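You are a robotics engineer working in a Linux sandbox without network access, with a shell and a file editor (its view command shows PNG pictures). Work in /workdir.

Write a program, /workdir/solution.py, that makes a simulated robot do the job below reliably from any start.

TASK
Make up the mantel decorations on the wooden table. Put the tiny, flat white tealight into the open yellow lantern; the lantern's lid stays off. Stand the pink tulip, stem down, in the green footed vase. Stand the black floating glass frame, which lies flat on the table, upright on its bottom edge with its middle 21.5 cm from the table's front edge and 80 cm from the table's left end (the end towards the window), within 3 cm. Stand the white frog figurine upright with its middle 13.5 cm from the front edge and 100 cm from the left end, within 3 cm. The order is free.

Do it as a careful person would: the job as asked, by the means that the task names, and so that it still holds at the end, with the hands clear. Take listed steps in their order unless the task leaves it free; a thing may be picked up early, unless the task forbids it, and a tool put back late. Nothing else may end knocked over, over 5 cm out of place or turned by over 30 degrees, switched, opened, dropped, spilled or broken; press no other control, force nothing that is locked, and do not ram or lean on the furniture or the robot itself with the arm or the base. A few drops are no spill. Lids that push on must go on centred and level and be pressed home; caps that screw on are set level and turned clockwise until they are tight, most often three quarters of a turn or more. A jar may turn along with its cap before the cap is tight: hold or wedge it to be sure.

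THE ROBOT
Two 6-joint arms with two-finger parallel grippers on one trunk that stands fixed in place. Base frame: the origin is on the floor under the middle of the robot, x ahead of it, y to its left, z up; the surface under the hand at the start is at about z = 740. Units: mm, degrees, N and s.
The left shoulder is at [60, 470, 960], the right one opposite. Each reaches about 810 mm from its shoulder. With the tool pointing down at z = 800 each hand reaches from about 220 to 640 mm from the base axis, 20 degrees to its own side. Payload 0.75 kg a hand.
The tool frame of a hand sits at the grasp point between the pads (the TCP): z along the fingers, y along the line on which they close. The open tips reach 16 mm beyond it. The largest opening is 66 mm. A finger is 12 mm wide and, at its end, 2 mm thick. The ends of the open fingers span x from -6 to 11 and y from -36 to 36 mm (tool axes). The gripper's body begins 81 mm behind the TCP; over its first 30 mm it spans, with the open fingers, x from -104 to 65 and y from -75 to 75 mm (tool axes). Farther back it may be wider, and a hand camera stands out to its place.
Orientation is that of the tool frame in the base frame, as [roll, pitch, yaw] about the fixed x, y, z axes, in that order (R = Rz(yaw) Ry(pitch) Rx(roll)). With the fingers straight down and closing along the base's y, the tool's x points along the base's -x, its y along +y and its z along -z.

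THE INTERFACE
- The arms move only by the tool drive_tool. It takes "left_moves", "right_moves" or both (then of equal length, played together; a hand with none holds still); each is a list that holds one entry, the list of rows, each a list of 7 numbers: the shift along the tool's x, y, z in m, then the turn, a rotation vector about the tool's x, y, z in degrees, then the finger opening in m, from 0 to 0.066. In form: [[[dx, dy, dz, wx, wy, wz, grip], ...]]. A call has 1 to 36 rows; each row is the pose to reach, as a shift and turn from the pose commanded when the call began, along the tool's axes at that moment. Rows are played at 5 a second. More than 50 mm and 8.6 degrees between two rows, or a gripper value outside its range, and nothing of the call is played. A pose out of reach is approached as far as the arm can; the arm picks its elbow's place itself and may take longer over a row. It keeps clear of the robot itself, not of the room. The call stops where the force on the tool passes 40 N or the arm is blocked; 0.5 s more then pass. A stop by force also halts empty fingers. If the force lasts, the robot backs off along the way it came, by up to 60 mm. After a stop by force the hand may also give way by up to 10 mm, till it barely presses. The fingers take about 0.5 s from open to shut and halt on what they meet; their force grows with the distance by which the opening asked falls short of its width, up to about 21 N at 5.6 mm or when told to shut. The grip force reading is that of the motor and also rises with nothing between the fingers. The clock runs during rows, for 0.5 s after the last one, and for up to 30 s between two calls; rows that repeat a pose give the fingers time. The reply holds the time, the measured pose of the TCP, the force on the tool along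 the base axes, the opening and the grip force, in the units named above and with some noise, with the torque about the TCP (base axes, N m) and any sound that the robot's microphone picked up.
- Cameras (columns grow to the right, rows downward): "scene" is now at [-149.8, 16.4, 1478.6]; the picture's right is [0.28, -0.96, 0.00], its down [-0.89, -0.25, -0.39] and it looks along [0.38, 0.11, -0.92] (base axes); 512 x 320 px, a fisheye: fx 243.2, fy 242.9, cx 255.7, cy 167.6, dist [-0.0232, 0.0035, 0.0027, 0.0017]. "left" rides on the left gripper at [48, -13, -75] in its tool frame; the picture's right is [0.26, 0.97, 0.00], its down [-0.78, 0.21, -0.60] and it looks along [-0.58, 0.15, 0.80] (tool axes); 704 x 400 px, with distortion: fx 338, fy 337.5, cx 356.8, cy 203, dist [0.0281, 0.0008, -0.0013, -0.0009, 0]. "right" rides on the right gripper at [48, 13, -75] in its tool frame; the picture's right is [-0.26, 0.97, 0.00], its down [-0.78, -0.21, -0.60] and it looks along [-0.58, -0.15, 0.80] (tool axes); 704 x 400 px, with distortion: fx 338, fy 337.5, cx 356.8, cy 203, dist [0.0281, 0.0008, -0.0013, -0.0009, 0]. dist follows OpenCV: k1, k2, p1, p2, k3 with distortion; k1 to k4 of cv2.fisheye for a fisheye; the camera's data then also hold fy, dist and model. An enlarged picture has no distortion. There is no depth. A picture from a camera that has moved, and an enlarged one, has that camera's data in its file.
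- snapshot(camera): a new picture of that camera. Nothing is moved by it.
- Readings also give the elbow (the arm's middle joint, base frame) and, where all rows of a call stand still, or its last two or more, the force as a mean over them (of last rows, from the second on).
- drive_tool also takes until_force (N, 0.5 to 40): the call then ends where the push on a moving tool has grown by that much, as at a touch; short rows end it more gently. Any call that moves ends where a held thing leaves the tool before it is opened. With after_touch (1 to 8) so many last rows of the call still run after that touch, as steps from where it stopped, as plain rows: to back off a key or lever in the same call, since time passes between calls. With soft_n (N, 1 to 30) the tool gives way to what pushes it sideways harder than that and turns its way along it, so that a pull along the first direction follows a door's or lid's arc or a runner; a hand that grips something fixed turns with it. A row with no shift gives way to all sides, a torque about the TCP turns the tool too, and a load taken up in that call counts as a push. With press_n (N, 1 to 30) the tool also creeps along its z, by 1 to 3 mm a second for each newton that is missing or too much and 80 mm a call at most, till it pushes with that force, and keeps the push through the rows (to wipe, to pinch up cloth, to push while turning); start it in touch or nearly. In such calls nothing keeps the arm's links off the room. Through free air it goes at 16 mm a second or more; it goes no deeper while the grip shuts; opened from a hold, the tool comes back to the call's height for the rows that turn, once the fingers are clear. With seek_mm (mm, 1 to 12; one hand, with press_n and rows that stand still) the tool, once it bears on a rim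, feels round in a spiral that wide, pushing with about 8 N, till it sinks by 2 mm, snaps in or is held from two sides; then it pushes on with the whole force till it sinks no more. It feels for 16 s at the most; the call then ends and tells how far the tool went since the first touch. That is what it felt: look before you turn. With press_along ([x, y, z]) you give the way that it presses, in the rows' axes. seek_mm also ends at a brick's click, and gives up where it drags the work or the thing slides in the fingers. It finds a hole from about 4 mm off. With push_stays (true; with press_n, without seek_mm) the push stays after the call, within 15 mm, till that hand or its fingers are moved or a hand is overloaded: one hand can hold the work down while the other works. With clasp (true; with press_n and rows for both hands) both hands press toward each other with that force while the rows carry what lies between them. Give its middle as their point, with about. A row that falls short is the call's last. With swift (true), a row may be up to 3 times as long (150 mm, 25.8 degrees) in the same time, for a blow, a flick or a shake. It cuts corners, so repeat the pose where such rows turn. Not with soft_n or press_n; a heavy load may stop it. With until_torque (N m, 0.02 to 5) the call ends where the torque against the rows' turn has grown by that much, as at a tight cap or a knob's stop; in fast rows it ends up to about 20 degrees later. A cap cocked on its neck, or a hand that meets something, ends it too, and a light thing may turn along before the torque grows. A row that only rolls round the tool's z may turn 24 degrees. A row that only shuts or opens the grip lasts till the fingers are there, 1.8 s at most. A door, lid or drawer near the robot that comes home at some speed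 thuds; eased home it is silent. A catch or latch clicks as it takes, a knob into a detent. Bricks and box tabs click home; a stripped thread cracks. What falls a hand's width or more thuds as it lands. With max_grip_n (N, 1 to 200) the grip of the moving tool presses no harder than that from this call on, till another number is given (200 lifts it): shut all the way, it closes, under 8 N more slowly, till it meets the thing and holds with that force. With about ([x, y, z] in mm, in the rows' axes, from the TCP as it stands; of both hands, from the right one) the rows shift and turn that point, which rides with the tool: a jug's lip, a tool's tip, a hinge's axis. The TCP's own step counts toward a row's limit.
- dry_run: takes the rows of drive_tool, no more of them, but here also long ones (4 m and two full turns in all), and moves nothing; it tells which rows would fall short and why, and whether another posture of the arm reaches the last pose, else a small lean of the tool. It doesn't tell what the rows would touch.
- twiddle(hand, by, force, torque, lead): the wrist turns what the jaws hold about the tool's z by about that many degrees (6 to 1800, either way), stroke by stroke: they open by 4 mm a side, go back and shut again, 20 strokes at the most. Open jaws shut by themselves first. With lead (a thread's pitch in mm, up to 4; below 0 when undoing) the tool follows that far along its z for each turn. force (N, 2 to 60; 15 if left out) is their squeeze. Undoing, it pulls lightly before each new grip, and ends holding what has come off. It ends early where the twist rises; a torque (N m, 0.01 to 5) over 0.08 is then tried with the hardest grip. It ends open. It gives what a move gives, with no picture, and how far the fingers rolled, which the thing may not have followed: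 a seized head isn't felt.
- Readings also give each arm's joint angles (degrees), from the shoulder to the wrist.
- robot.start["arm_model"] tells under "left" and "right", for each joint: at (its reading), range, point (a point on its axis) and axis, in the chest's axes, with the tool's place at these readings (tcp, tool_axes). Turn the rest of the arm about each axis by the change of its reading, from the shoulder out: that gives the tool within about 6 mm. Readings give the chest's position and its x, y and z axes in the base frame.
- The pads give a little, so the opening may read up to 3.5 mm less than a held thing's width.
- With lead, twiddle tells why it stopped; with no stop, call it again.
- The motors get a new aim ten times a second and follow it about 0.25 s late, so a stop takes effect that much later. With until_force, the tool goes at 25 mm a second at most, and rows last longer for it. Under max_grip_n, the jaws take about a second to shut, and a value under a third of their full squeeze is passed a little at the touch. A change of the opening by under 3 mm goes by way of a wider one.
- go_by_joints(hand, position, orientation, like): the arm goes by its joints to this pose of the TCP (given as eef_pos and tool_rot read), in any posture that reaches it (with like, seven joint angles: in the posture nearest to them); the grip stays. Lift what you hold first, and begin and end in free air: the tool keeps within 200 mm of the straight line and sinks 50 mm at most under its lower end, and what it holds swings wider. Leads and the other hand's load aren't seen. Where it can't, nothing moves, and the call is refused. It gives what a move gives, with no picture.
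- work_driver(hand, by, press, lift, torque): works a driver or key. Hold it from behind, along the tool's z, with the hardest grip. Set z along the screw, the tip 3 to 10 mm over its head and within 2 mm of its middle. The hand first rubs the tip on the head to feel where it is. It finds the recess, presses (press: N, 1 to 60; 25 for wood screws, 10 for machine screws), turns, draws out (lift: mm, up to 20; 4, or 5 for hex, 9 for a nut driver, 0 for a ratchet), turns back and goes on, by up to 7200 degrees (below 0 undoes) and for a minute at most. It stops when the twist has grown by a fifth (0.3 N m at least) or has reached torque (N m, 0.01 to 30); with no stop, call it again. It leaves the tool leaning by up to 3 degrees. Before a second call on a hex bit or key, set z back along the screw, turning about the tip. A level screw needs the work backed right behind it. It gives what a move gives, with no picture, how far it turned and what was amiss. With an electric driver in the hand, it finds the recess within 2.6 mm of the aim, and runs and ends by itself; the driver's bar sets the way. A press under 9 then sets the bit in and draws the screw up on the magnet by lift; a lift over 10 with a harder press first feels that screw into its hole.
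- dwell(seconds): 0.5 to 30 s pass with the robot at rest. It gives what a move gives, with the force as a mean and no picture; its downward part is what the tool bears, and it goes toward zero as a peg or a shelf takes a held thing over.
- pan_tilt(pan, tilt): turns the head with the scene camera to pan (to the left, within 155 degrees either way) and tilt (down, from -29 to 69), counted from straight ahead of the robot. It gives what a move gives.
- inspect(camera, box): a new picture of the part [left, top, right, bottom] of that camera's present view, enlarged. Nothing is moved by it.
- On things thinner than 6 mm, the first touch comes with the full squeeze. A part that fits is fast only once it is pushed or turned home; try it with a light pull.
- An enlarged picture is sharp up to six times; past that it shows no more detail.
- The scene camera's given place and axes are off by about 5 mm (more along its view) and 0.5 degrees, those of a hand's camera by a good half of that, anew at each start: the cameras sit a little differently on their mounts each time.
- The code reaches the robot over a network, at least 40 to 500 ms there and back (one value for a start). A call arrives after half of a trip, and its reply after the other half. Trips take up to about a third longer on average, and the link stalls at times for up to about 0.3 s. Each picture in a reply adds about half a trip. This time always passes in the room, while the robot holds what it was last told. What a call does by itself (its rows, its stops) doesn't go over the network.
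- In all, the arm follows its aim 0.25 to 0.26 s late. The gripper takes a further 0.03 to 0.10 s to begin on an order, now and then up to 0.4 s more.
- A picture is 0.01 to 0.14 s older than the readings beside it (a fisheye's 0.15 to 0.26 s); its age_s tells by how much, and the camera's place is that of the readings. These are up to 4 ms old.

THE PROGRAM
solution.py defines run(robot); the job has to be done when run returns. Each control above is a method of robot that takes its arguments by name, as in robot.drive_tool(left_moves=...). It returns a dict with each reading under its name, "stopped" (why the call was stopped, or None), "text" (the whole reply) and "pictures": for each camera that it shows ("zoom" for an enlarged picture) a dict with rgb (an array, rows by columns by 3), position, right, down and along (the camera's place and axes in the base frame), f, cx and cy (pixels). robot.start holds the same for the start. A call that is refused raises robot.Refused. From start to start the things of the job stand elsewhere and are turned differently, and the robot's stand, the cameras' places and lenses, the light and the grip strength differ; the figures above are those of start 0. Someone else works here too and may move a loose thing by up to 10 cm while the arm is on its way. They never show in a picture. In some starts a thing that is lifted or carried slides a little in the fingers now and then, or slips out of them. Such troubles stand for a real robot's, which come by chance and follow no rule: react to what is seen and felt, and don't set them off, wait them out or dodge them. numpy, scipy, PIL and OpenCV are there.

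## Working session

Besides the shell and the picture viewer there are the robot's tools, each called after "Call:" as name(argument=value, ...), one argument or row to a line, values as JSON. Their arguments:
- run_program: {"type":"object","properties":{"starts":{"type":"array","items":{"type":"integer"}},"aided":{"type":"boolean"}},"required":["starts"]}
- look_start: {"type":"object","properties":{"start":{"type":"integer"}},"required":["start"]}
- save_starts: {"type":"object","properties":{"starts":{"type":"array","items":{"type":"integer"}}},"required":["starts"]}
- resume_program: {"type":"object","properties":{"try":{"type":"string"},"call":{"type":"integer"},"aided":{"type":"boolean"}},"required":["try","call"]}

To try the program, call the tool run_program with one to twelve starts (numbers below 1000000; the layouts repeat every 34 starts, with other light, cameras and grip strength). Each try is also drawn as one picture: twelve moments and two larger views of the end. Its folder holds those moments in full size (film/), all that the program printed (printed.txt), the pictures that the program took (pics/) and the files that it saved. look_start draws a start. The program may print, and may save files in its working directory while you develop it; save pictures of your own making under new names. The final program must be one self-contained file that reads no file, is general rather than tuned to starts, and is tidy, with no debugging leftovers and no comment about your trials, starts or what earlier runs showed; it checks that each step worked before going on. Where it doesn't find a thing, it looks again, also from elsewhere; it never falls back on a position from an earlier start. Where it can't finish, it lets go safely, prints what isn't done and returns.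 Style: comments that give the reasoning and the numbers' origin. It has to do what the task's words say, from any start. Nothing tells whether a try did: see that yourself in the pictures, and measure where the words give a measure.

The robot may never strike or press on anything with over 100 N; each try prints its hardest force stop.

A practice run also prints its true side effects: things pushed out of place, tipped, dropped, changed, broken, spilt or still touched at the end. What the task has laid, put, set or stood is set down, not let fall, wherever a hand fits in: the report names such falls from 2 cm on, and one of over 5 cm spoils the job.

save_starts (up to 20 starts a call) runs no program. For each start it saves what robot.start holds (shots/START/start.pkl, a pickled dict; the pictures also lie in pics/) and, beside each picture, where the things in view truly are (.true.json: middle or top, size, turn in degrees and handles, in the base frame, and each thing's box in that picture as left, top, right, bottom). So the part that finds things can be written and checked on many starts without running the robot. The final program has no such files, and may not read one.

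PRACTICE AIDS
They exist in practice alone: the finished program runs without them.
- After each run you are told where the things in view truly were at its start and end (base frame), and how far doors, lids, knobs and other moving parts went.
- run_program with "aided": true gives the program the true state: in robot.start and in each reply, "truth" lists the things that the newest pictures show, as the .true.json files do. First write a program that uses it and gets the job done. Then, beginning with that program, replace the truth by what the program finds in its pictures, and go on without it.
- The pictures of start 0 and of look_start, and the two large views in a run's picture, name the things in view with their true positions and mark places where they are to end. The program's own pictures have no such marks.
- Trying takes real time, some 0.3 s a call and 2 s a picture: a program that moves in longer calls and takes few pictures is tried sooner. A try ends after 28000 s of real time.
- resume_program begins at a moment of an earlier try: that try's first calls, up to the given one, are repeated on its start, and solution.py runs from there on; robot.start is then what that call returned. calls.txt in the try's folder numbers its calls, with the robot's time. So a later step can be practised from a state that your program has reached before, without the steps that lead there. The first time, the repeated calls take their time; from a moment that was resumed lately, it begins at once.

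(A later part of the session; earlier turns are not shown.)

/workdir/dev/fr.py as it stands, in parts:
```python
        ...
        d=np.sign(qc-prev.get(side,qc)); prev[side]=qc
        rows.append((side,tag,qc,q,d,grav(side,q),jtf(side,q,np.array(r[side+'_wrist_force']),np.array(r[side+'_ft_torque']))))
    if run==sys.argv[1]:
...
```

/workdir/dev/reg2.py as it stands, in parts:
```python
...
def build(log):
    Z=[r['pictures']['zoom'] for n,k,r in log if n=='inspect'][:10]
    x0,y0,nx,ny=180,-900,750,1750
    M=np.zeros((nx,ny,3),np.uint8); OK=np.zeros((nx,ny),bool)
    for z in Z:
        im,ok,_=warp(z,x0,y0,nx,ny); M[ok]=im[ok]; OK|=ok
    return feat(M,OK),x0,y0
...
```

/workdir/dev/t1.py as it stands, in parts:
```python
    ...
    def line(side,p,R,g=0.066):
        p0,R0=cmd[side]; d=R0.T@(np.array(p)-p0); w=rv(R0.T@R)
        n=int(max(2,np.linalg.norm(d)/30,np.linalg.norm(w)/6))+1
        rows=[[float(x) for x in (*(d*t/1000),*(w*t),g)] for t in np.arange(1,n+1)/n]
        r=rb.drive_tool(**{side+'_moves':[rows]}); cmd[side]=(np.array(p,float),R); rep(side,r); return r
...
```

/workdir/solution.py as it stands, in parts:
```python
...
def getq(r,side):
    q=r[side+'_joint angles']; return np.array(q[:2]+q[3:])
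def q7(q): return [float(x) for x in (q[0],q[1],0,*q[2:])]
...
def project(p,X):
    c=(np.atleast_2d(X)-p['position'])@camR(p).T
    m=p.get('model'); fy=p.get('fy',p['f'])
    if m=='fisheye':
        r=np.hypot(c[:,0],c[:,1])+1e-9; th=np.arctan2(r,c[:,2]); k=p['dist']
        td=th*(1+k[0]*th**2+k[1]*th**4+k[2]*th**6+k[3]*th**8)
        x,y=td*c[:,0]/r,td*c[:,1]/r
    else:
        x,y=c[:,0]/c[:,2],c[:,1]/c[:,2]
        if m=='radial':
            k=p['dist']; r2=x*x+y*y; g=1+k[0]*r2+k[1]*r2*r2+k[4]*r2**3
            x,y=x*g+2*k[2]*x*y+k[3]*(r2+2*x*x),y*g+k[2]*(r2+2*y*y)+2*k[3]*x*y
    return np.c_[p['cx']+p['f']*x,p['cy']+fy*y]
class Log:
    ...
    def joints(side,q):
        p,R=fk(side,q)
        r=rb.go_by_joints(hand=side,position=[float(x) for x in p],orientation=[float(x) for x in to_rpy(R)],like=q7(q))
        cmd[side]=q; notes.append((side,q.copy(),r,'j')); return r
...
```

```bash
mkdir -p /workdir/src; cd /workdir; cat > src/a_core.py <<'E'
import cv2
import numpy as np
from scipy.optimize import least_squares, minimize
from scipy.spatial.transform import Rotation

TABLE_Z = 740.0                   # height of the table top, from the robot's description
UP = np.array([0.0, 0.0, 1.0])
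DOWN = np.diag([-1.0, 1.0, -1.0])  # tool axes with the fingers down, closing along y
WIDE = 66.0                       # largest opening


class Trouble(Exception):
    """A step did not work out; the caller looks again and retries or gives up."""


# ---------------------------------------------------------------- geometry

def rot_x(deg):
    c, s = np.cos(np.radians(deg)), np.sin(np.radians(deg))
    return np.array([[1, 0, 0], [0, c, -s], [0, s, c]])


def rot_y(deg):
    c, s = np.cos(np.radians(deg)), np.sin(np.radians(deg))
    return np.array([[c, 0, s], [0, 1, 0], [-s, 0, c]])


def rot_z(deg):
    c, s = np.cos(np.radians(deg)), np.sin(np.radians(deg))
    return np.array([[c, -s, 0], [s, c, 0], [0, 0, 1]])


def turn(vector):
    """Rotation matrix of a rotation vector in degrees."""
    return cv2.Rodrigues(np.radians(np.asarray(vector, float)))[0]


def turn_vector(matrix):
    return Rotation.from_matrix(matrix).as_rotvec(degrees=True)


def norm(v):
    return float(np.linalg.norm(v))


def unit(v):
    return np.asarray(v, float) / (norm(v) + 1e-12)


def heading(v):
    return float(np.degrees(np.arctan2(v[1], v[0])))


def wrap(deg, period=360.0):
    return (deg + period / 2) % period - period / 2


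def angle_between(a, b):
    return float(np.degrees(np.arccos(np.clip(unit(a) @ unit(b), -1, 1))))


def at_height(xy, z):
    return np.array([xy[0], xy[1], z], float)


# -------------------------------------------------------------- kinematics

# Link lengths and joint ranges are those of robot.start["arm_model"], without its locked
# third joint. The left arm is the mirror image of the right one.
UPPER_ARM = np.array([59.55, 0.0, 300.0])
FOREARM = 300.0
HAND = 199.7
JOINT_RANGE = np.array([[-175, 175], [-104, 70], [2, 178], [-175, 175], [-105, 126], [-175, 175.0]])
MIRROR = {"left": -1, "right": 1}
PARK = np.array([0.0, -45, 110, 0, 113, 0])  # hand high beside the head camera's view of the table


def shoulder(side):
    return np.array([60.0, -470.0 * MIRROR[side], 960.0])


def chain(side, q):
    """Elbow, wrist, TCP and tool axes at the six joint angles q."""
    s = MIRROR[side]
    axes = rot_z(s * q[0]) @ rot_y(q[1])
    elbow = shoulder(side) + axes @ UPPER_ARM
    axes = axes @ rot_y(q[2])
    wrist = elbow + axes[:, 2] * FOREARM
    axes = axes @ rot_z(s * q[3]) @ rot_y(q[4]) @ rot_z(s * q[5])
    return elbow, wrist, wrist + axes[:, 2] * HAND, axes


def forward(side, q):
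    return chain(side, q)[2:]


def inverse(side, tcp, axes, like):
    """Joint angles (elbow up, wrist nearest to `like`) for a pose, or None.

    Seven degrees are kept from each stop, for the joints' zero errors and friction, and the
    elbow stays bent by 14 degrees, where the arm still follows a straight line well.
    """
    s = MIRROR[side]
    wrist = tcp - axes[:, 2] * HAND - shoulder(side)
    upper = norm(UPPER_ARM)
    cosine = (wrist @ wrist - upper ** 2 - FOREARM ** 2) / (2 * upper * FOREARM)
    if not -1 < cosine < np.cos(np.radians(14)):
        return None
    bend = np.arccos(cosine)
    kink = np.degrees(np.arctan2(UPPER_ARM[0], UPPER_ARM[2]))
    lean = np.degrees(np.arctan2(np.hypot(wrist[0], wrist[1]), wrist[2])
                      - np.arctan2(FOREARM * np.sin(bend), upper + FOREARM * np.cos(bend)))
    m = (rot_z(heading(wrist)) @ rot_y(lean + np.degrees(bend))).T @ axes
    found = []
    for flip in (1, -1):
        q = np.array([s * heading(wrist), lean - kink, np.degrees(bend) + kink,
                      s * heading(flip * m[:2, 2]),
                      flip * np.degrees(np.arccos(np.clip(m[2, 2], -1, 1))),
                      s * heading([-flip * m[2, 0], flip * m[2, 1]])])
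        if np.all(q > JOINT_RANGE[:, 0] + 7) and np.all(q < JOINT_RANGE[:, 1] - 7):
            found.append(q)
    return min(found, key=lambda q: np.abs(q - like).sum()) if found else None


def straight(side, q, tcp, axes, step=15.0):
    """Joint path along a straight line from the joint angles q to a pose, or None."""
    tcp0, axes0 = forward(side, q)
    swing = turn_vector(axes0.T @ axes)
    count = int(max(norm(tcp - tcp0) / step, norm(swing) / 4)) + 1
    path = []
    for t in np.arange(1, count + 1) / count:
        nxt = inverse(side, tcp0 + t * (tcp - tcp0), axes0 @ turn(t * swing), q)
        if nxt is None or np.abs(nxt - q).max() > 25:   # out of reach, or the wrist would flip
            return None
        q = nxt
        path.append(q)
    return path


def joint_line(q0, q1, step=3.0):
    count = int(np.abs(q1 - q0).max() / step) + 1
    return [q0 + (q1 - q0) * t for t in np.arange(1, count + 1) / count]


def joint_lag(side, q):
    """Sag and friction of the soft joints in degrees: a joint rests at command + sag -+ friction.

    The figures were fitted to the readings after to-and-fro moves of each joint. Only the
    shoulder's depend much on posture, through the torque of the arm's weight (N m).
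    """
    elbow, wrist, tcp, _ = chain(side, q)
    out = rot_z(MIRROR[side] * q[0])[:, 0]
    lever = (np.array([elbow, wrist, tcp]) - shoulder(side)) @ out / 1000
    torque = lever @ [8.2, 8.0, 3.5]
    sag = np.array([0, 0.2 + 0.155 * torque, 0.5, 0, 0, 0])
    friction = np.array([0.22, 0.52 + 0.095 * abs(torque), 0.48, 0.22, 0.3, 0.2])
    return sag, friction


class Arm:
    """One arm, driven in true joint angles: the readings plus the calibrated zero errors."""

    def __init__(self, robot, side):
        self.robot, self.side = robot, side
        self.zero = np.zeros(6)    # true minus read joint angles
        self.mount = np.zeros(6)   # the hand camera's shift and turn on its mount, in tool axes
        self.drift = np.zeros(6)   # sag beyond joint_lag, learnt on the way; a load shows here
        self.grip = WIDE
        self.command = None        # the joint command that the next rows count from
        self._read(robot.start)

    def _read(self, reply):
        self.read = np.delete(np.array(reply[self.side + "_joint angles"], float), 2)
        self.width = float(reply[self.side + "_width"])
        self.force = np.array(reply[self.side + "_wrist_force"], float)

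    @property
    def q(self):
        return self.read + self.zero

    @property
    def tcp(self):
        return forward(self.side, self.q)[0]

    @property
    def axes(self):
        return forward(self.side, self.q)[1]

    def anchor(self):
        """Make the command known, at the start and after a stop, by sending the arm where it is."""
        self.command = self.read - joint_lag(self.side, self.read)[0] - self.drift
        tcp, axes = forward(self.side, self.command)
        try:
            self._read(self.robot.go_by_joints(
                hand=self.side, position=tcp.tolist(),
                orientation=Rotation.from_matrix(axes).as_euler("xyz", degrees=True).tolist(),
                like=np.insert(self.command, 2, 0).tolist()))
        except self.robot.Refused:
            pass   # the estimate is within the joints' friction, and `drift` takes up the rest

    def _play(self, commands, **options):
        """Send joint commands as rows of drive_tool; return why it stopped early, or None."""
        for first in range(0, len(commands), 36):
            part = commands[first:first + 36]
            tcp0, axes0 = forward(self.side, self.command)
            rows = []
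            for q in part:
                tcp, axes = forward(self.side, q)
                rows.append([*(axes0.T @ (tcp - tcp0) / 1000).tolist(),
                             *turn_vector(axes0.T @ axes).tolist(), self.grip / 1000])
            reply = self.robot.drive_tool(**{self.side + "_moves": [rows]}, **options)
            self._read(reply)
            self.command = part[-1]
            if reply["stopped"]:
                self.anchor()
                return reply["stopped"]
        return None

    def follow(self, path, speed=150.0, learn=True):
        """Run through true joint angles at about `speed` mm/s, leading each joint by its lag."""
        knots = np.array([self.q, *path]) - self.zero
        poses = [forward(self.side, q) for q in knots]
        # A row lasts 0.2 s. Turns count 5 mm a degree, and 30 mm a row (so 6 degrees) leaves
        # room under drive_tool's limits for the lead.
        spans = [max(norm(b[0] - a[0]), 5 * norm(turn_vector(a[1].T @ b[1])), 4 * np.abs(d).max(), 1e-6)
                 for a, b, d in zip(poses, poses[1:], np.diff(knots, axis=0))]
        length = np.r_[0, np.cumsum(spans)]
        stride = min(0.2 * speed, 30.0)
        marks = np.linspace(0, length[-1], int(length[-1] / stride) + 2)
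        if length[-1] > 2 * stride > 20:   # ease in and out
            marks = np.sort(np.r_[marks, 0.3 * marks[1], marks[-1] - 0.3 * marks[1]])
        points = np.array([np.interp(marks, length, knots[:, j]) for j in range(6)]).T
        commands, way, held = [], np.zeros(6), points[0].copy()
        for q in points[1:]:
            moving = np.abs(q - held) > 0.08   # about one step of the joints' encoders
            way[moving] = np.sign(q - held)[moving]
            held[moving] = q[moving]
            sag, friction = joint_lag(self.side, q)
            commands.append(q - sag - self.drift + way * friction)
        stopped = self._play(commands + commands[-1:])
        if stopped:
            raise Trouble(f"the {self.side} arm was stopped: {stopped}")
        if learn:
            self.drift = np.clip(self.drift + 0.6 * np.abs(way) * (self.read - points[-1]), -2, 2)

    def move(self, tcp, axes=None, speed=150.0, within=None, learn=True):
        """Go straight to a pose; with `within` (mm), correct until the TCP is that near."""
        tcp = np.asarray(tcp, float)
        axes = self.axes if axes is None else axes
        for attempt in range(4 if within else 1):
            if attempt and norm(self.tcp - tcp) <= within:
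                return
            path = straight(self.side, self.q, tcp, axes)
            if path is None:
                raise Trouble(f"the {self.side} arm cannot reach {np.round(tcp)}")
            self.follow(path, speed, learn)

    def set_grip(self, opening, force=200, rows=1):
        """Bring the fingers to an opening in mm, over some rows; return the width they stop at."""
        for step in np.linspace(min(self.width, WIDE), opening, rows + 1)[1:]:
            self.grip = float(np.clip(step, 0, WIDE))
            self._play([self.command] * 2, max_grip_n=force)
        return self.width

    def rest(self, seconds=0.5):
        self._read(self.robot.dwell(seconds=seconds))


# ----------------------------------------------------------------- cameras

class View:
    """A picture with its camera's place; `axes` has the rows right, down and along."""

    def __init__(self, picture):
        self.rgb = np.asarray(picture["rgb"])
        self.position = np.array(picture["position"], float)
        self.axes = np.array([picture["right"], picture["down"], picture["along"]], float)
        self.focal = np.array([picture["f"], picture.get("fy", picture["f"])], float)
        self.centre = np.array([picture["cx"], picture["cy"]], float)
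        self.dist = picture.get("dist")
        self.fisheye = picture.get("model") == "fisheye"
        self.given = self.position, self.axes

    def _lens(self, xy):
        if self.dist is None:
            return xy
        k, r2 = self.dist, (xy ** 2).sum(1, keepdims=True)
        if self.fisheye:
            r = np.sqrt(r2) + 1e-9
            t = np.arctan(r)
            return xy / r * t * (1 + k[0] * t ** 2 + k[1] * t ** 4 + k[2] * t ** 6 + k[3] * t ** 8)
        skew = np.array([k[3], k[2]])
        return xy * (1 + k[0] * r2 + k[1] * r2 ** 2 + k[4] * r2 ** 3 + 2 * (xy @ skew)[:, None]) + r2 * skew

    def depth(self, points):
        return (np.atleast_2d(points) - self.position) @ self.axes[2]

    def pixels(self, points):
        local = (np.atleast_2d(points) - self.position) @ self.axes.T
        xy = np.clip(local[:, :2] / np.maximum(local[:, 2:], 1.0), -4, 4)
        return self._lens(xy) * self.focal + self.centre

    def rays(self, pixels):
        seen = (np.atleast_2d(pixels) - self.centre) / self.focal
        xy = seen.copy()
        for _ in range(6):
            xy += seen - self._lens(xy)
        return np.c_[xy, np.ones(len(xy))] @ self.axes

    def on_level(self, pixels, z):
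        return hit_level(self.position, self.rays(pixels), z)

    def shows(self, points, margin=2):
        uv = self.pixels(points)
        size = np.array(self.rgb.shape[1::-1])
        return np.all((uv >= margin) & (uv <= size - 1 - margin), axis=1) & (self.depth(points) > 10)


def hit_level(origin, rays, z):
    return origin + rays * ((z - origin[2]) / rays[:, 2])[:, None]


def sample(image, pixels):
    """Bilinear values of an image at pixels of shape (rows, columns, 2)."""
    return cv2.remap(image, pixels.astype(np.float32), None, cv2.INTER_LINEAR)


def place_hand_view(view, side, read, zero, mount):
    """True place and axes of a hand camera that was read at the joint angles `read`."""
    tcp0, axes0 = forward(side, read)
    tcp, axes = forward(side, read + zero)
    position, camera = view.given
    return (tcp + axes @ (axes0.T @ (position - tcp0) + mount[:3]),
            camera @ axes0 @ (axes @ turn(mount[3:])).T)


def place_head_view(view, error):
    position, camera = view.given
    return position + error[:3], camera @ turn(error[3:]).T


# The table map is a top view at 1 mm a pixel: rows along x, columns along y. It covers
# all of the table that the hand cameras see.
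MAP_ORIGIN = np.array([140.0, -800.0])
MAP_SHAPE = (720, 1750)


def top_view(view, origin=MAP_ORIGIN, shape=MAP_SHAPE, z=TABLE_Z):
    """The picture projected on a level plane, and where that is valid."""
    grid = np.mgrid[:shape[0], :shape[1]].reshape(2, -1).T + origin
    points = np.c_[grid, np.full(len(grid), z)]
    uv = view.pixels(points)
    valid = np.all((uv >= 2) & (uv <= np.array(view.rgb.shape[1::-1]) - 3), axis=1)
    return sample(view.rgb, uv.reshape(*shape, 2)), valid.reshape(shape)


def grain(image, valid):
    """Fine detail at even contrast, so that two cameras' pictures of the wood compare."""
    weight = valid.astype(np.float32)
    grey = np.log(image.astype(np.float32).mean(2) + 8) * weight
    fine, coarse = (cv2.GaussianBlur(grey, (0, 0), s) / (cv2.GaussianBlur(weight, (0, 0), s) + 1e-4)
                    for s in (0.9, 4))
    detail = (fine - coarse) * weight
    return detail / np.sqrt(cv2.GaussianBlur(detail ** 2, (0, 0), 6) + 0.008 ** 2)


def match_grain(view, table_grain, search, tolerance):
    """Pairs of table points, as a hand view and as the map place them; None if too few agree.

    Things that stand up from the table do not fit the plane's homography and drop out.
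    """
    half = 16
    middle = view.on_level(view.centre, TABLE_Z)[0, :2] * 0.6 + view.position[:2] * 0.4
    low = np.clip(np.round(middle - MAP_ORIGIN - 380), 0, np.array(MAP_SHAPE) - 100).astype(int)
    shape = tuple(np.minimum(760, np.array(MAP_SHAPE) - low))
    image, valid = top_view(view, MAP_ORIGIN + low, shape)
    lit = image.max(2) > 0.45 * np.median(image[valid].max(1)) if valid.any() else valid
    valid &= cv2.erode(lit.astype(np.uint8), np.ones((7, 7))) > 0   # leaves out the black fingers
    own = grain(image, valid)
    filled = cv2.blur(valid.astype(np.float32), (2 * half + 1,) * 2)
    pairs = []
    for i in range(half, shape[0] - half, 20):
        for j in range(half, shape[1] - half, 20):
            if filled[i, j] < 0.9:
                continue
            a, b = np.maximum(low + [i, j] - half - search, 0)
            c, d = low + [i, j] + half + search + 1
            score = cv2.matchTemplate(table_grain[a:c, b:d], own[i - half:i + half + 1, j - half:j + half + 1],
                                      cv2.TM_CCOEFF_NORMED)
            _, best, _, (v, u) = cv2.minMaxLoc(score)
            if best > 0.45 and 0 < u < score.shape[0] - 1 and 0 < v < score.shape[1] - 1:
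                peak = [0.5 * (lo - hi) / (lo - 2 * best + hi - 1e-9)
                        for lo, hi in ((score[u - 1, v], score[u + 1, v]), (score[u, v - 1], score[u, v + 1]))]
                pairs.append([low[0] + i, low[1] + j, a + u + half + peak[0], b + v + half + peak[1]])
    if len(pairs) < 25:
        return None
    pairs = np.array(pairs).reshape(-1, 2, 2) + MAP_ORIGIN
    agree = cv2.findHomography(pairs[:, 0], pairs[:, 1], cv2.RANSAC, tolerance, maxIters=4000)[1]
    if agree is None or agree.sum() < 25:
        return None
    pairs = pairs[agree.ravel() > 0]
    return np.concatenate([pairs, np.full((len(pairs), 2, 1), TABLE_Z)], axis=2)


class Eyes:
    """The three cameras, calibrated against each other and the arms on the table's wood grain.

    The hands lie degrees from where they are read, mostly through zero errors of the joints.
    A patch of grain seen by a hand camera and by the head camera must be one point of the
    table; from some hundred such points come the zero errors and the cameras' mounting errors.
    """

    def __init__(self, robot, arms):
        self.robot, self.arms = robot, arms
        self.error = np.zeros(6)   # the head camera's shift and turn, in base axes
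        self.sightings = []
        robot.pan_tilt(pan=0, tilt=52)   # centres the table's front half; the head then stays put
        self.whole = View(robot.snapshot(camera="scene")["pictures"]["scene"])

    def zoom(self, points, least=44):
        """An enlarged head picture round some points; a box of 2 x 44 pixels is six times enlarged."""
        uv = self.whole.pixels(points)
        size = np.array(self.whole.rgb.shape[1::-1])
        half = min(max(least, np.ptp(uv, axis=0).max() / 2 + 4), size.min() / 2 - 1)
        middle = np.clip((uv.min(0) + uv.max(0)) / 2, half, size - half)
        box = [int(v) for v in (*(middle - half), *(middle + half))]
        view = View(self.robot.inspect(camera="scene", box=box)["pictures"]["zoom"])
        view.position, view.axes = place_head_view(view, self.error)
        return view

    def hand(self, arm):
        view = View(self.robot.snapshot(camera=arm.side)["pictures"][arm.side])
        view.position, view.axes = place_hand_view(view, arm.side, arm.read, arm.zero, arm.mount)
        return view

    def survey(self):
        """Enlarged pictures of the whole table, and the map of its grain as the head is read."""
        self.tiles = [self.zoom([x, y, TABLE_Z], 50) for x in (660, 340) for y in (-520, 680, -220, 380, 80)]
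        image, valid = self.mosaic()
        self.grain = grain(image, valid)

    def mosaic(self):
        image, valid = np.zeros((*MAP_SHAPE, 3), np.uint8), np.zeros(MAP_SHAPE, bool)
        for tile in self.tiles:
            part, inside = top_view(tile)
            image[inside] = part[inside]
            valid |= inside
        return image, valid

    def sight(self, arm, view):
        """Match a hand view with the map and keep 50 of the pairs for the calibration."""
        probe = View.__new__(View)
        probe.__dict__.update(view.__dict__)
        # Six degrees are 50 mm on the table from the hands' height: search wide, then narrow.
        for search, tolerance in ((64, 4.0), (12, 2.0), (4, 1.5)):
            pairs = match_grain(probe, self.grain, search, tolerance)
            if pairs is None:
                return False
            position, axes = probe.position, probe.axes
            rays = (pairs[:, 0] - position) @ axes.T

            def misfit(x):
                seen = hit_level(position + x[:3], rays @ axes @ turn(x[3:]).T, TABLE_Z)
                return np.r_[(seen - pairs[:, 1])[:, :2].ravel(), x / 20]

            x = least_squares(misfit, np.zeros(6), loss="soft_l1").x
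            probe.position, probe.axes = position + x[:3], axes @ turn(x[3:]).T
        keep = np.linspace(0, len(pairs) - 1, min(50, len(pairs))).astype(int)
        self.sightings.append((arm, arm.read.copy(), view, rays[keep], pairs[keep, 1] - self.whole.given[0]))
        return True

    def calibrate(self):
        """Fit all errors to the sightings; return the misfit on the table in mm (rms).

        The spreads are the description's: head 5 mm and 0.5 degrees, hand cameras half of that,
        joints some degrees. Each sighting also gets 0.15 degrees of play in every joint.
        """
        sides = list(self.arms)
        spread = np.r_[5, 5, 7, [0.5] * 3, ([1, 1, 1, 2.5, 2.5, 2.5] + [2.5] * 3 + [0.25] * 3) * 2,
                       [0.15] * 6 * len(self.sightings)]
        x = np.zeros(len(spread))
        x[:30] = np.r_[self.error, np.concatenate([np.r_[self.arms[s].zero, self.arms[s].mount] for s in sides])]

        def misfit(sighting, v):
            arm, read, view, rays, head_rays = sighting
            position, axes = place_hand_view(view, arm.side, read, v[6:12] + v[18:], v[12:18])
            by_head = hit_level(self.whole.given[0] + v[:3], head_rays @ turn(v[3:6]).T, TABLE_Z)
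            return (hit_level(position, rays @ axes, TABLE_Z) - by_head)[:, :2].ravel()

        for _ in range(5):   # Gauss-Newton; a match is good to 0.5 mm, stray ones are played down
            normal, slope, errors = np.diag(spread ** -2.0), x / spread ** 2, []
            for n, sighting in enumerate(self.sightings):
                own = 6 + 12 * sides.index(sighting[0].side)
                used = np.r_[0:6, own:own + 12, 30 + 6 * n:36 + 6 * n]
                e = misfit(sighting, x[used])
                jacobian = np.array([misfit(sighting, x[used] + d) - e for d in np.eye(24) * 0.01]).T / 0.01
                weight = 4 / (1 + (e / max(0.7, 2 * np.median(np.abs(e)))) ** 2)
                normal[np.ix_(used, used)] += jacobian.T @ (jacobian * weight[:, None])
                slope[used] += jacobian.T @ (e * weight)
                errors.append(e)
            x -= np.linalg.solve(normal, slope)
        self.cov = np.linalg.inv(normal)[:30, :30]
        self.error = x[:6]
        for n, side in enumerate(sides):
            self.arms[side].zero, self.arms[side].mount = np.split(x[6 + 12 * n:18 + 12 * n], 2)
        for view in (self.whole, *self.tiles):
            view.position, view.axes = place_head_view(view, self.error)
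        return float(np.sqrt(np.mean(np.concatenate(errors) ** 2)))


# Poses for the calibration: TCP, the fingers' lean from straight down (a rotation vector) and the
# turn about them. They vary every joint, and keep the hand 6 cm above the lantern (z = 955).
SIGHTS = {
    "left": [((330, 480, 1060), (0, 0, 0), 0), ((260, 420, 1040), (0, 25, 0), -70),
             ((400, 300, 1040), (25, 0, 0), 60), ((400, 60, 1050), (-20, -15, 0), -30),
             ((330, 120, 1040), (0, 10, 0), -130), ((330, 330, 1060), (-30, 0, 0), 30),
             ((300, 300, 1040), (0, -30, 0), 150)],
    "right": [((300, -480, 1000), (0, 0, 0), 0), ((260, -420, 960), (0, 25, 0), 70),
              ((380, -330, 1000), (-25, 0, 0), -60), ((400, -120, 1030), (20, -15, 0), 30),
              ((330, -160, 1020), (0, 10, 0), 130), ((330, -330, 1000), (30, 0, 0), -30),
              ((300, -300, 1000), (0, -30, 0), -150)],
}
E
cat > dev/common.py <<'E'
import pickle, time, sys
np.set_printoptions(linewidth=200,suppress=True,precision=1)
def setup(robot, sides=('left','right')):
    arms={s:Arm(robot,s) for s in MIRROR}
    for a in arms.values():
        a.anchor(); a.follow(joint_line(a.q,PARK))
    eyes=Eyes(robot,arms); eyes.survey()
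    for s in sides:
        a=arms[s]
        for tcp,lean,spin in SIGHTS[s]:
            q=inverse(s,np.array(tcp,float),turn(lean)@rot_z(spin)@DOWN,a.q)
            if q is None: print('no ik',tcp); continue
            a.follow(joint_line(a.q,q))
            ok=eyes.sight(a,eyes.hand(a))
            if not ok: print('no sight',s,tcp)
        a.follow(joint_line(a.q,PARK))
    print('rms',eyes.calibrate(),'head',eyes.error,[(a.zero,a.mount,a.drift) for a in arms.values()])
    return arms,eyes
def truth(robot):
    r=robot.snapshot(camera='scene'); return {t['name']:t for t in r.get('truth',[])}
def show(robot,*names):
    T=truth(robot)
    for n in T:
        if any(k in n for k in names): print('   T',n,T[n].get('centre'),'yaw',T[n]['yaw'],'tilt',T[n].get('tilt'),T[n].get('foot_top_z'))
    return T
def goto(a,tcp,R):
    q=inverse(a.side,np.array(tcp,float),R,a.q); a.follow(joint_line(a.q,q))
def vd(v): return dict(v.__dict__)
E
cat > dev/t3.py <<'E'
def run(robot):
    t=time.process_time()
    arms,eyes=setup(robot); print('cpu',time.process_time()-t)
    for n,(s,a) in enumerate(arms.items()):
        q=inverse(s,np.array([400,-250*MIRROR[s],760.]),DOWN,PARK)
        J=np.array([(forward(s,q+d)[0]-forward(s,q)[0])/0.01 for d in np.eye(6)*0.01]).T
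        C=eyes.cov[6+12*n:12+12*n,6+12*n:12+12*n]
        print(s,'tcp sd',np.sqrt(np.diag(J@C@J.T)),'zero sd',np.round(np.sqrt(np.diag(C)),2).tolist())
    print('head sd',np.round(np.sqrt(np.diag(eyes.cov))[:6],2).tolist())
    out={'tiles':[vd(v) for v in eyes.tiles],'grip':[]}
    a=arms['right']; H=eyes.whole.position
    P=np.array([200,-60,1150.]); d=unit(P-H)
    z=unit(np.cross(UP,d)); 
    for k,(g,x) in enumerate([(66,np.cross(z,d)),(66,d),(36,d),(0,d)]):
        x=unit(x); 
        if k==0 and x[2]>0: x=-x
        R=np.c_[x,np.cross(z,x),z]
        goto(a,P+z*60,R); a.set_grip(g); a.move(P+z*60,R,within=1); print('err',a.tcp-P-z*60,a.width,a.q)
        v=eyes.zoom(P-z*10,75); out['grip'].append((vd(v),a.tcp,a.axes,a.width,vd(eyes.hand(a))))
    a.set_grip(66); a.follow(joint_line(a.q,PARK))
    goto(a,(400,-200,950),DOWN)
    for p in [(400,-200,850),(400,-200,820),(400,-200,825),(403,-198,825),(500,-180,820),(500,-180,850),(500,-180,845)]:
        a.move(p,DOWN); e=a.tcp-p; a.move(p,DOWN,within=0.8); print(p,e,a.tcp-p,a.drift)
    pickle.dump(out,open('out.pkl','wb'))
E
cat src/a_core.py dev/common.py dev/t3.py > solution.py
```

```text
(no output)
```

Call:
run_program(
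  starts=[0],
  aided=true,
)

```text
start 0: the program ran to its end; ended at 204 s after 108 calls; force stops 0; side effects: none; picture: runs/008_start0/film.png
truly, at the start (base frame, mm): tealight middle [350.0, 417.0, 748.0], turned -89.0 degrees; ceramic lantern middle [393.0, 147.0, 848.0], turned 119.0 degrees; silk tulip middle [416.0, 259.0, 751.0], turned -90.0 degrees; footed vase middle [462.0, 419.0, 828.0], turned 161.0 degrees; floating frame middle [404.0, -180.0, 755.0], turned 90.0 degrees; framing table top [575.0, -150.0, 740.0], turned -90.0 degrees; frog figurine middle [375.0, -340.0, 790.0], turned -90.0 degrees; glazed poppy photo middle [403.0, -180.0, 756.0], turned 90.0 degrees; floating frame pane middle [403.0, -180.0, 754.0], turned 90.0 degrees
truly, at the end (base frame, mm): tealight middle [350.0, 417.0, 748.0], turned -89.0 degrees; ceramic lantern middle [393.0, 147.0, 848.0], turned 119.0 degrees; silk tulip middle [416.0, 259.0, 751.0], turned -90.0 degrees; footed vase middle [462.0, 419.0, 828.0], turned 161.0 degrees; floating frame middle [404.0, -180.0, 755.0], turned 90.0 degrees; framing table top [575.0, -150.0, 740.0], turned -90.0 degrees; frog figurine middle [375.0, -340.0, 790.0], turned -90.0 degrees; top rail middle [507.0, -180.0, 755.0], turned 90.0 degrees; glazed poppy photo middle [403.0, -180.0, 756.0], turned 90.0 degrees; floating frame pane middle [403.0, -180.0, 754.0], turned 90.0 degrees; glazed beach photo middle [630.0, -400.0, 853.0], turned 78.0 degrees; floating frame middle [630.0, -400.0, 854.0], turned 78.0 degrees; top rail middle [630.0, -400.0, 957.0], turned 78.0 degrees; autumn print middle [620.0, 100.0, 741.0]; rubber stamp middle [860.0, -255.0, 774.0], turned -82.0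 degrees; glazed desert photo middle [780.0, -421.0, 742.0], turned 0.0 degrees
truly, parts that move: green candle key slides from 0 (shut) to 2 (open) mm: -0 at the start, -0 to -0 on the way, -0 at the end; cream candle key slides from 0 (shut) to 2 (open) mm: -0 at the start, -0 to -0 on the way, -0 at the end; minute hand turns from 0 (shut) to 360 (open) degrees: 0 at the start, 0 to 0 on the way, 0 at the end; hour hand turns from 0 (shut) to 360 (open) degrees: -0 at the start, -0 to -0 on the way, -0 at the end
rms 0.30649362891320686 head [-3.8 -0.1 -5.   0.4  0.5  0.2] [(array([ 1.1,  0.3, -0.6, -3. ,  1.6, -1.9]), array([ 1.6,  1.6, -4. ,  0.1, -0. ,  0. ]), array([ 0.1,  0.1, -0.2,  0. ,  0.1, -0.1])), (array([ 0.9, -0.1, -0. , -1.4,  0.1, -3.9]), array([-3.2,  0.6,  0.6,  0.1, -0.2, -0.1]), array([ 0.1,  0. , -0.1,  0. ,  0.1,  0.3]))]
cpu 27.439479213000002
left tcp sd [0.9 0.9 0.8] zero sd [0.12, 0.15, 0.21, 0.07, 0.17, 0.28]
right tcp sd [0.9 0.9 0.9] zero sd [0.12, 0.15, 0.19, 0.07, 0.16, 0.28]
head sd [0.75, 0.61, 0.69, 0.02, 0.03, 0.08]
err [ 0.7 -0.7  0.2] 66.0 [ 67.   -7.8 120.4 -30.4 -25.8  73.4]
err [-1.1  0.6  0.9] 66.0 [ 67.4  -7.7 120.3 -29.4 -25.8 -17.6]
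err [ 0.5 -0.6  0.1] 35.9 [ 66.9  -7.8 120.3 -31.3 -25.7 -16.3]
err [-0.8  0.1 -0.4] 0.0 [ 67.3  -7.8 120.3 -30.3 -25.3 -16.7]
(400, -200, 850) [ 1.2 -1.8 -0.5] [-0.4  0.3 -0.4] [ 0.1  0.1 -0.  -0.1 -0.1 -0.1]
(400, -200, 820) [-0.6 -0.7  0.1] [-0.7  0.5  0.5] [ 0.   0.1 -0.1  0.   0.  -0.2]
(400, -200, 825) [ 1.  -0.5  0.7] [ 0.2 -0.1  0.5] [-0.   0.  -0.2  0.   0.2 -0.1]
(403, -198, 825) [ 0.6 -0.9 -0.2] [-0.5  0.5 -0.2] [-0.   0.1 -0.2  0.1  0.2 -0.1]
(500, -180, 820) [ 1.5 -2.  -0.8] [-1.8 -0.4 -2.3] [-0.   0.2 -0.1 -0.1  0.2 -0. ]
(500, -180, 850) [0.5 1.5 1.4] [0.4 1.4 0.9] [-0.   0.1 -0.3 -0.1  0.2 -0. ]
(500, -180, 845) [-1.   0.1 -2. ] [0.9 1.7 2.3] [-0.   0.2 -0.4 -0.1  0.2 -0. ]
```

```bash
cd /workdir; cat > dev/off.py <<'E'
import sys,pickle,glob,os
exec(open('/workdir/src/a_core.py').read())
for f in sorted(glob.glob('/workdir/src/[b-y]_*.py')): exec(compile(open(f).read(),f,'exec'))
np.set_printoptions(linewidth=200,suppress=True,precision=1)
def mk(d):
    v=View.__new__(View); v.__dict__.update(d); return v
def mont(ims,cols):
    h=max(i.shape[0] for i in ims); w=max(i.shape[1] for i in ims)
    rows=(len(ims)+cols-1)//cols
    M=np.zeros((rows*h,cols*w,3),np.uint8)
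    for i,im in enumerate(ims): M[i//cols*h:i//cols*h+im.shape[0],i%cols*w:i%cols*w+im.shape[1]]=im
    return M
def save(name,im): cv2.imwrite('/workdir/pics/'+name+'.png',np.ascontiguousarray(im[:,:,::-1]))
def plane(v,O,A,B,ra,rb,s=2.5,grid=20,gamma=1.0):
    a=np.arange(ra[0],ra[1],1/s); b=np.arange(rb[0],rb[1],1/s)
    P=O+a[None,:,None]*A+b[:,None,None]*B
    im=sample(v.rgb,v.pixels(P.reshape(-1,3)).reshape(len(b),len(a),2))
    im=((im/255.)**gamma*255).astype(np.uint8); o=im.copy()
    for x in range(int(np.ceil(ra[0]/grid))*grid,ra[1],grid):
        c=int((x-ra[0])*s); cv2.line(o,(c,0),(c,len(b)),(255,0,0) if x==0 else (0,255,255),1)
    for x in range(int(np.ceil(rb[0]/grid))*grid,rb[1],grid):
        c=int((x-rb[0])*s); cv2.line(o,(0,c),(len(a),c),(255,0,0) if x==0 else (0,255,255),1)
    im=cv2.addWeighted(im,0.65,o,0.35,0)
    for x in range(int(np.ceil(ra[0]/grid))*grid,ra[1],grid): cv2.putText(im,str(x),(int((x-ra[0])*s)+1,10),0,0.35,(255,255,0))
    for x in range(int(np.ceil(rb[0]/grid))*grid,rb[1],grid): cv2.putText(im,str(x),(0,int((x-rb[0])*s)-1),0,0.35,(255,255,0))
    return im
E
python3 - <<'E'
exec(open('/workdir/dev/off.py').read())
o=pickle.load(open('runs/008_start0/out.pkl','rb')); ims=[]
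for k,(v,t,R,w,h) in enumerate(o['grip']):
    ims.append(plane(mk(v),t,R[:,2],R[:,0] if k==0 else R[:,1],(-230,30),(-120,80) if k==0 else (-100,100),gamma=0.55))
save('a',mont(ims,2))
E
```

```text
(no output)
```

View /workdir/pics/a.png

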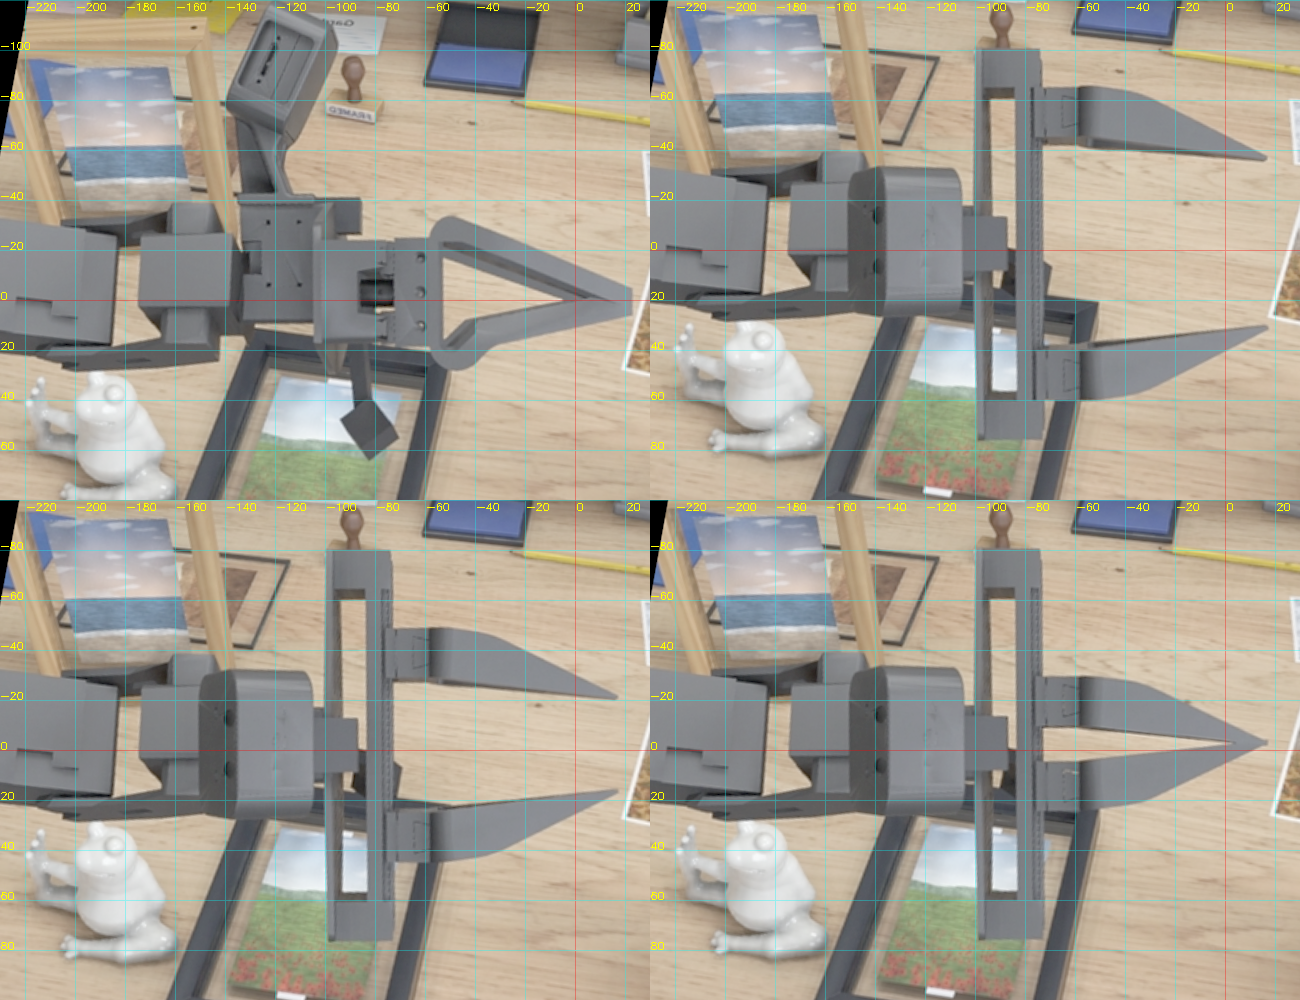

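```bash
cd /workdir; python3 - <<'E'
exec(open('/workdir/dev/off.py').read())
o=pickle.load(open('runs/008_start0/out.pkl','rb')); T=[mk(v) for v in o['tiles']]
def best(P):
    P=np.array(P,float)
    return min(T,key=lambda v:np.abs(v.pixels(P)[0]-256).max())
def circ(im,v,c,r,z,s,col=(255,0,255)):
    a=np.linspace(0,2*np.pi,60); P=np.c_[c[0]+r*np.cos(a),c[1]+r*np.sin(a),np.full(60,z)]
    for u in v.pixels(P)*s+(s-1)/2: cv2.circle(im,(int(round(u[0])),int(round(u[1]))),0,col,-1)
ims=[]
s=2
for c,prof in [((462,419),[(0,42),(10,42),(25,32),(50,44),(80,53),(110,49),(140,33),(155,30),(176,36)]),((393,147),[(0,54),(100,56),(215,56),(215,50)]),((400,600),[(0,60),(10,60),(60,35),(100,5)])]:
    v=best([*c,840]); im=cv2.resize(v.rgb,None,fx=s,fy=s,interpolation=cv2.INTER_CUBIC)
    for h,r in prof: circ(im,v,c,r,740+h,s)
    if c[0]==462: circ(im,v,(350,417),19,757,s)
    u=(v.pixels([*c,830 if c[1]<600 else 780])[0]*s).astype(int); x0=max(u[0]-250,0); y0=max(u[1]-340,0)
    ims.append(im[y0:y0+680,x0:x0+500])
save('a',mont(ims,3))
E
```

```text
(no output)
```

View /workdir/pics/a.png

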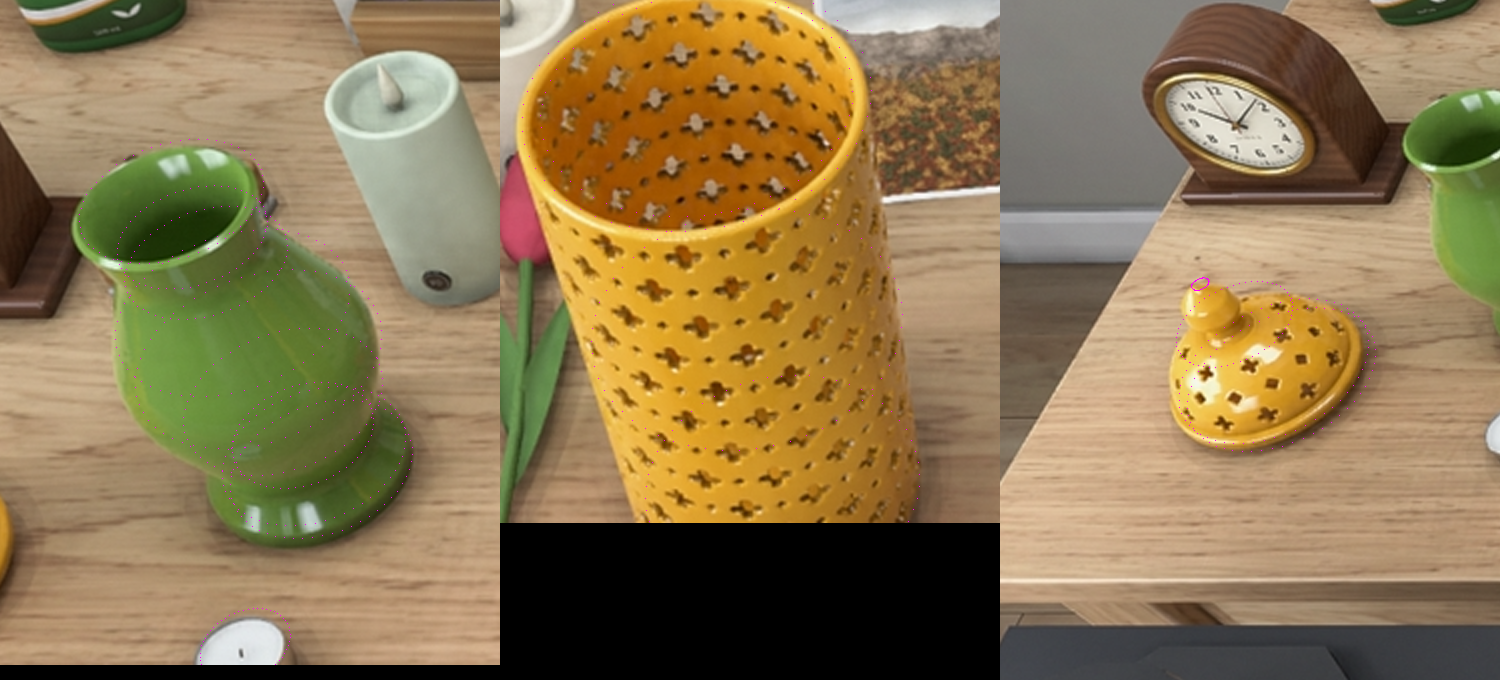

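```bash
cd /workdir; cat > dev/t4.py <<'E'
def run(robot):
    arms,eyes=setup(robot)
    T=show(robot)
    out={'err':eyes.error,'arms':{s:(a.zero,a.mount) for s,a in arms.items()},'views':[]}
    def rec(tag,v,a): out['views'].append((tag,vd(v),a.tcp,a.axes,a.width))
    def st(tag,a,*n):
        print(tag,'tcp',a.tcp,'w',a.width,'F',a.force,'drift',a.drift); return show(robot,*n)
    try:
        a=arms['left']; c=np.array(T['tealight']['centre']); R=rz=rot_z(180)@DOWN
        R=rot_z(170)@DOWN
        goto(a,(c[0]-10,c[1],1000),R); rec('tea_hi',eyes.hand(a),a)
        a.set_grip(56)
        a.move((c[0]-20,c[1],830),R,within=2); rec('tea_pre',eyes.hand(a),a)
        R=rot_z(170)@rot_y(10)@DOWN
        a.move((c[0]-5,c[1],790),R,within=1); a.move((c[0],c[1],759),R,speed=50,within=1); rec('tea_at',eyes.hand(a),a)
        st('at',a,'teal'); a.set_grip(0); st('shut',a,'teal'); rec('tea_shut',eyes.hand(a),a)
        a.move((c[0]-20,c[1],830),R); a.move((c[0]-20,c[1],1010),R); st('lift',a,'teal'); rec('tea_lift',eyes.hand(a),a)
        L=np.array(T['ceramic lantern']['centre']); R=rot_z(130)@rot_y(10)@DOWN
        a.move((L[0],L[1],1000),R,within=1); rec('lan_pre',eyes.hand(a),a)
        a.move((L[0],L[1],940),R,speed=50,within=1); st('in',a,'teal','lant'); rec('lan_in',eyes.hand(a),a)
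        a.set_grip(a.width+5); a.rest(1); st('drop',a,'teal','lant')
        a.move((L[0],L[1],1010),R); a.set_grip(66); rec('lan_post',eyes.hand(a),a)
        a.follow(joint_line(a.q,PARK))
        # frog views
        a=arms['right']; c=np.array(T['frog figurine']['centre'])
        for hd in (0,60,120,180,240,300):
            for ln,dist in ((5,0),(45,0)):
                R=rot_z(hd)@rot_y(36-ln)@DOWN
                p=c+rot_z(hd)@rot_y(-ln)@np.array([0,0,270.])-R@np.array([48,13,-75.])-rot_z(hd)@np.array([70,0,0])*(ln>0)
                q=inverse('right',p,R,a.q)
                if q is None or p[0]>470 or p[2]<890: print('skip',hd,ln,p); continue
                a.follow(joint_line(a.q,inverse('right',np.array([330,-340,1020.]),DOWN,a.q))); a.follow(joint_line(a.q,q)); rec('frog',eyes.hand(a),a)
        # frame
        c=np.array(T['floating frame']['centre']); R0=rot_z(90)@DOWN
        goto(a,(c[0]+60,c[1],1000),R0)
        g=np.array([c[0]+114-8.5,c[1],757+16+2.]); a.set_grip(40)
        a.move(g+[0,0,60],R0,within=1); rec('fr_pre',eyes.hand(a),a)
        a.move(g,R0,speed=50,within=1); rec('fr_at',eyes.hand(a),a); st('at',a,'ing frame')
        a.set_grip(0); st('shut',a,'ing frame'); rec('fr_shut',eyes.hand(a),a)
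        piv=np.array([c[0]-114,c[1],740.])
        for ang in range(10,91,10):
            D=rot_y(-ang); lift=max(0,(D@[0,0,31.])[2]*0)
            sh=np.array([ang*1.5,0,0]); low=min((D@[0,0,31.])[2],0)
            a.move(piv+sh+D@(g-piv)-[0,0,low],D@R0,speed=60); st('ang %d'%ang,a,'ing frame')
            if ang in(30,60,90): rec('fr_%d'%ang,eyes.hand(a),a); rec('fr_z%d'%ang,eyes.zoom([piv+sh,a.tcp],60),a)
        a.set_grip(a.width+5,rows=2); st('loose',a,'ing frame'); a.set_grip(40); st('open',a,'ing frame')
        a.move(a.tcp-a.axes[:,2]*60,speed=50); st('back',a,'ing frame')
    finally:
        pickle.dump(out,open('out.pkl','wb'))
E
cat src/a_core.py dev/common.py dev/t4.py > solution.py
```

```text
(no output)
```

Call:
run_program(
  starts=[0],
  aided=true,
)

```text
start 0: the program crashed; ended at 135 s after 51 calls; force stops 0; side effects: none; picture: runs/009_start0/film.png
truly, at the start (base frame, mm): tealight middle [350.0, 417.0, 748.0], turned -89.0 degrees; ceramic lantern middle [393.0, 147.0, 848.0], turned 119.0 degrees; silk tulip middle [416.0, 259.0, 751.0], turned -90.0 degrees; footed vase middle [462.0, 419.0, 828.0], turned 161.0 degrees; floating frame middle [404.0, -180.0, 755.0], turned 90.0 degrees; framing table top [575.0, -150.0, 740.0], turned -90.0 degrees; frog figurine middle [375.0, -340.0, 790.0], turned -90.0 degrees; glazed poppy photo middle [403.0, -180.0, 756.0], turned 90.0 degrees; floating frame pane middle [403.0, -180.0, 754.0], turned 90.0 degrees
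truly, at the end (base frame, mm): tealight middle [350.0, 417.0, 748.0], turned -89.0 degrees; ceramic lantern middle [393.0, 147.0, 848.0], turned 119.0 degrees; silk tulip middle [416.0, 259.0, 751.0], turned -90.0 degrees; footed vase middle [462.0, 419.0, 828.0], turned 161.0 degrees; floating frame middle [404.0, -180.0, 755.0], turned 90.0 degrees; framing table top [575.0, -150.0, 740.0], turned -90.0 degrees; frog figurine middle [375.0, -340.0, 790.0], turned -90.0 degrees
truly, parts that move: green candle key slides from 0 (shut) to 2 (open) mm: -0 at the start, -0 to -0 on the way, -0 at the end; cream candle key slides from 0 (shut) to 2 (open) mm: -0 at the start, -0 to -0 on the way, -0 at the end; minute hand turns from 0 (shut) to 360 (open) degrees: 0 at the start, 0 to 0 on the way, 0 at the end; second hand turns from 0 (shut) to 360 (open) degrees: -0 at the start, -0 to -0 on the way, -0 at the end; hour hand turns from 0 (shut) to 360 (open) degrees: -0 at the start, -0 to -0 on the way, -0 at the end
rms 0.3263643695350081 head [-2.9  0.2 -5.   0.4  0.5  0.1] [(array([ 1.1,  0.4, -0.6, -3. ,  1.6, -1.9]), array([ 1.4,  1.4, -4. ,  0.1,  0. ,  0. ]), array([-0. , -0. , -0.2, -0. ,  0.1, -0. ])), (array([ 0.8, -0. , -0.1, -1.4,  0.1, -3.9]), array([-3.2,  0.6,  0.7,  0.1, -0.2, -0.1]), array([ 0.1,  0.1, -0.1,  0. ,  0. ,  0.2]))]
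Traceback (most recent call last):
  File "solution.py", line 561, in run
    goto(a,(c[0]-10,c[1],1000),R); rec('tea_hi',eyes.hand(a),a)
    ~~~~^^^^^^^^^^^^^^^^^^^^^^^^^
  File "solution.py", line 549, in goto
    q=inverse(a.side,np.array(tcp,float),R,a.q); a.follow(joint_line(a.q,q))
                                                          ~~~~~~~~~~^^^^^^^
  File "solution.py", line 141, in joint_line
    count = int(np.abs(q1 - q0).max() / step) + 1
                       ~~~^~~~
TypeError: unsupported operand type(s) for -: 'NoneType' and 'float'
```

```bash
cd /workdir; sed -i 's/rot_z(170)/rot_z(-172)/g; s/rot_z(130)/rot_z(-200)/' dev/t4.py; cat src/a_core.py dev/common.py dev/t4.py > solution.py
```

```text
(no output)
```

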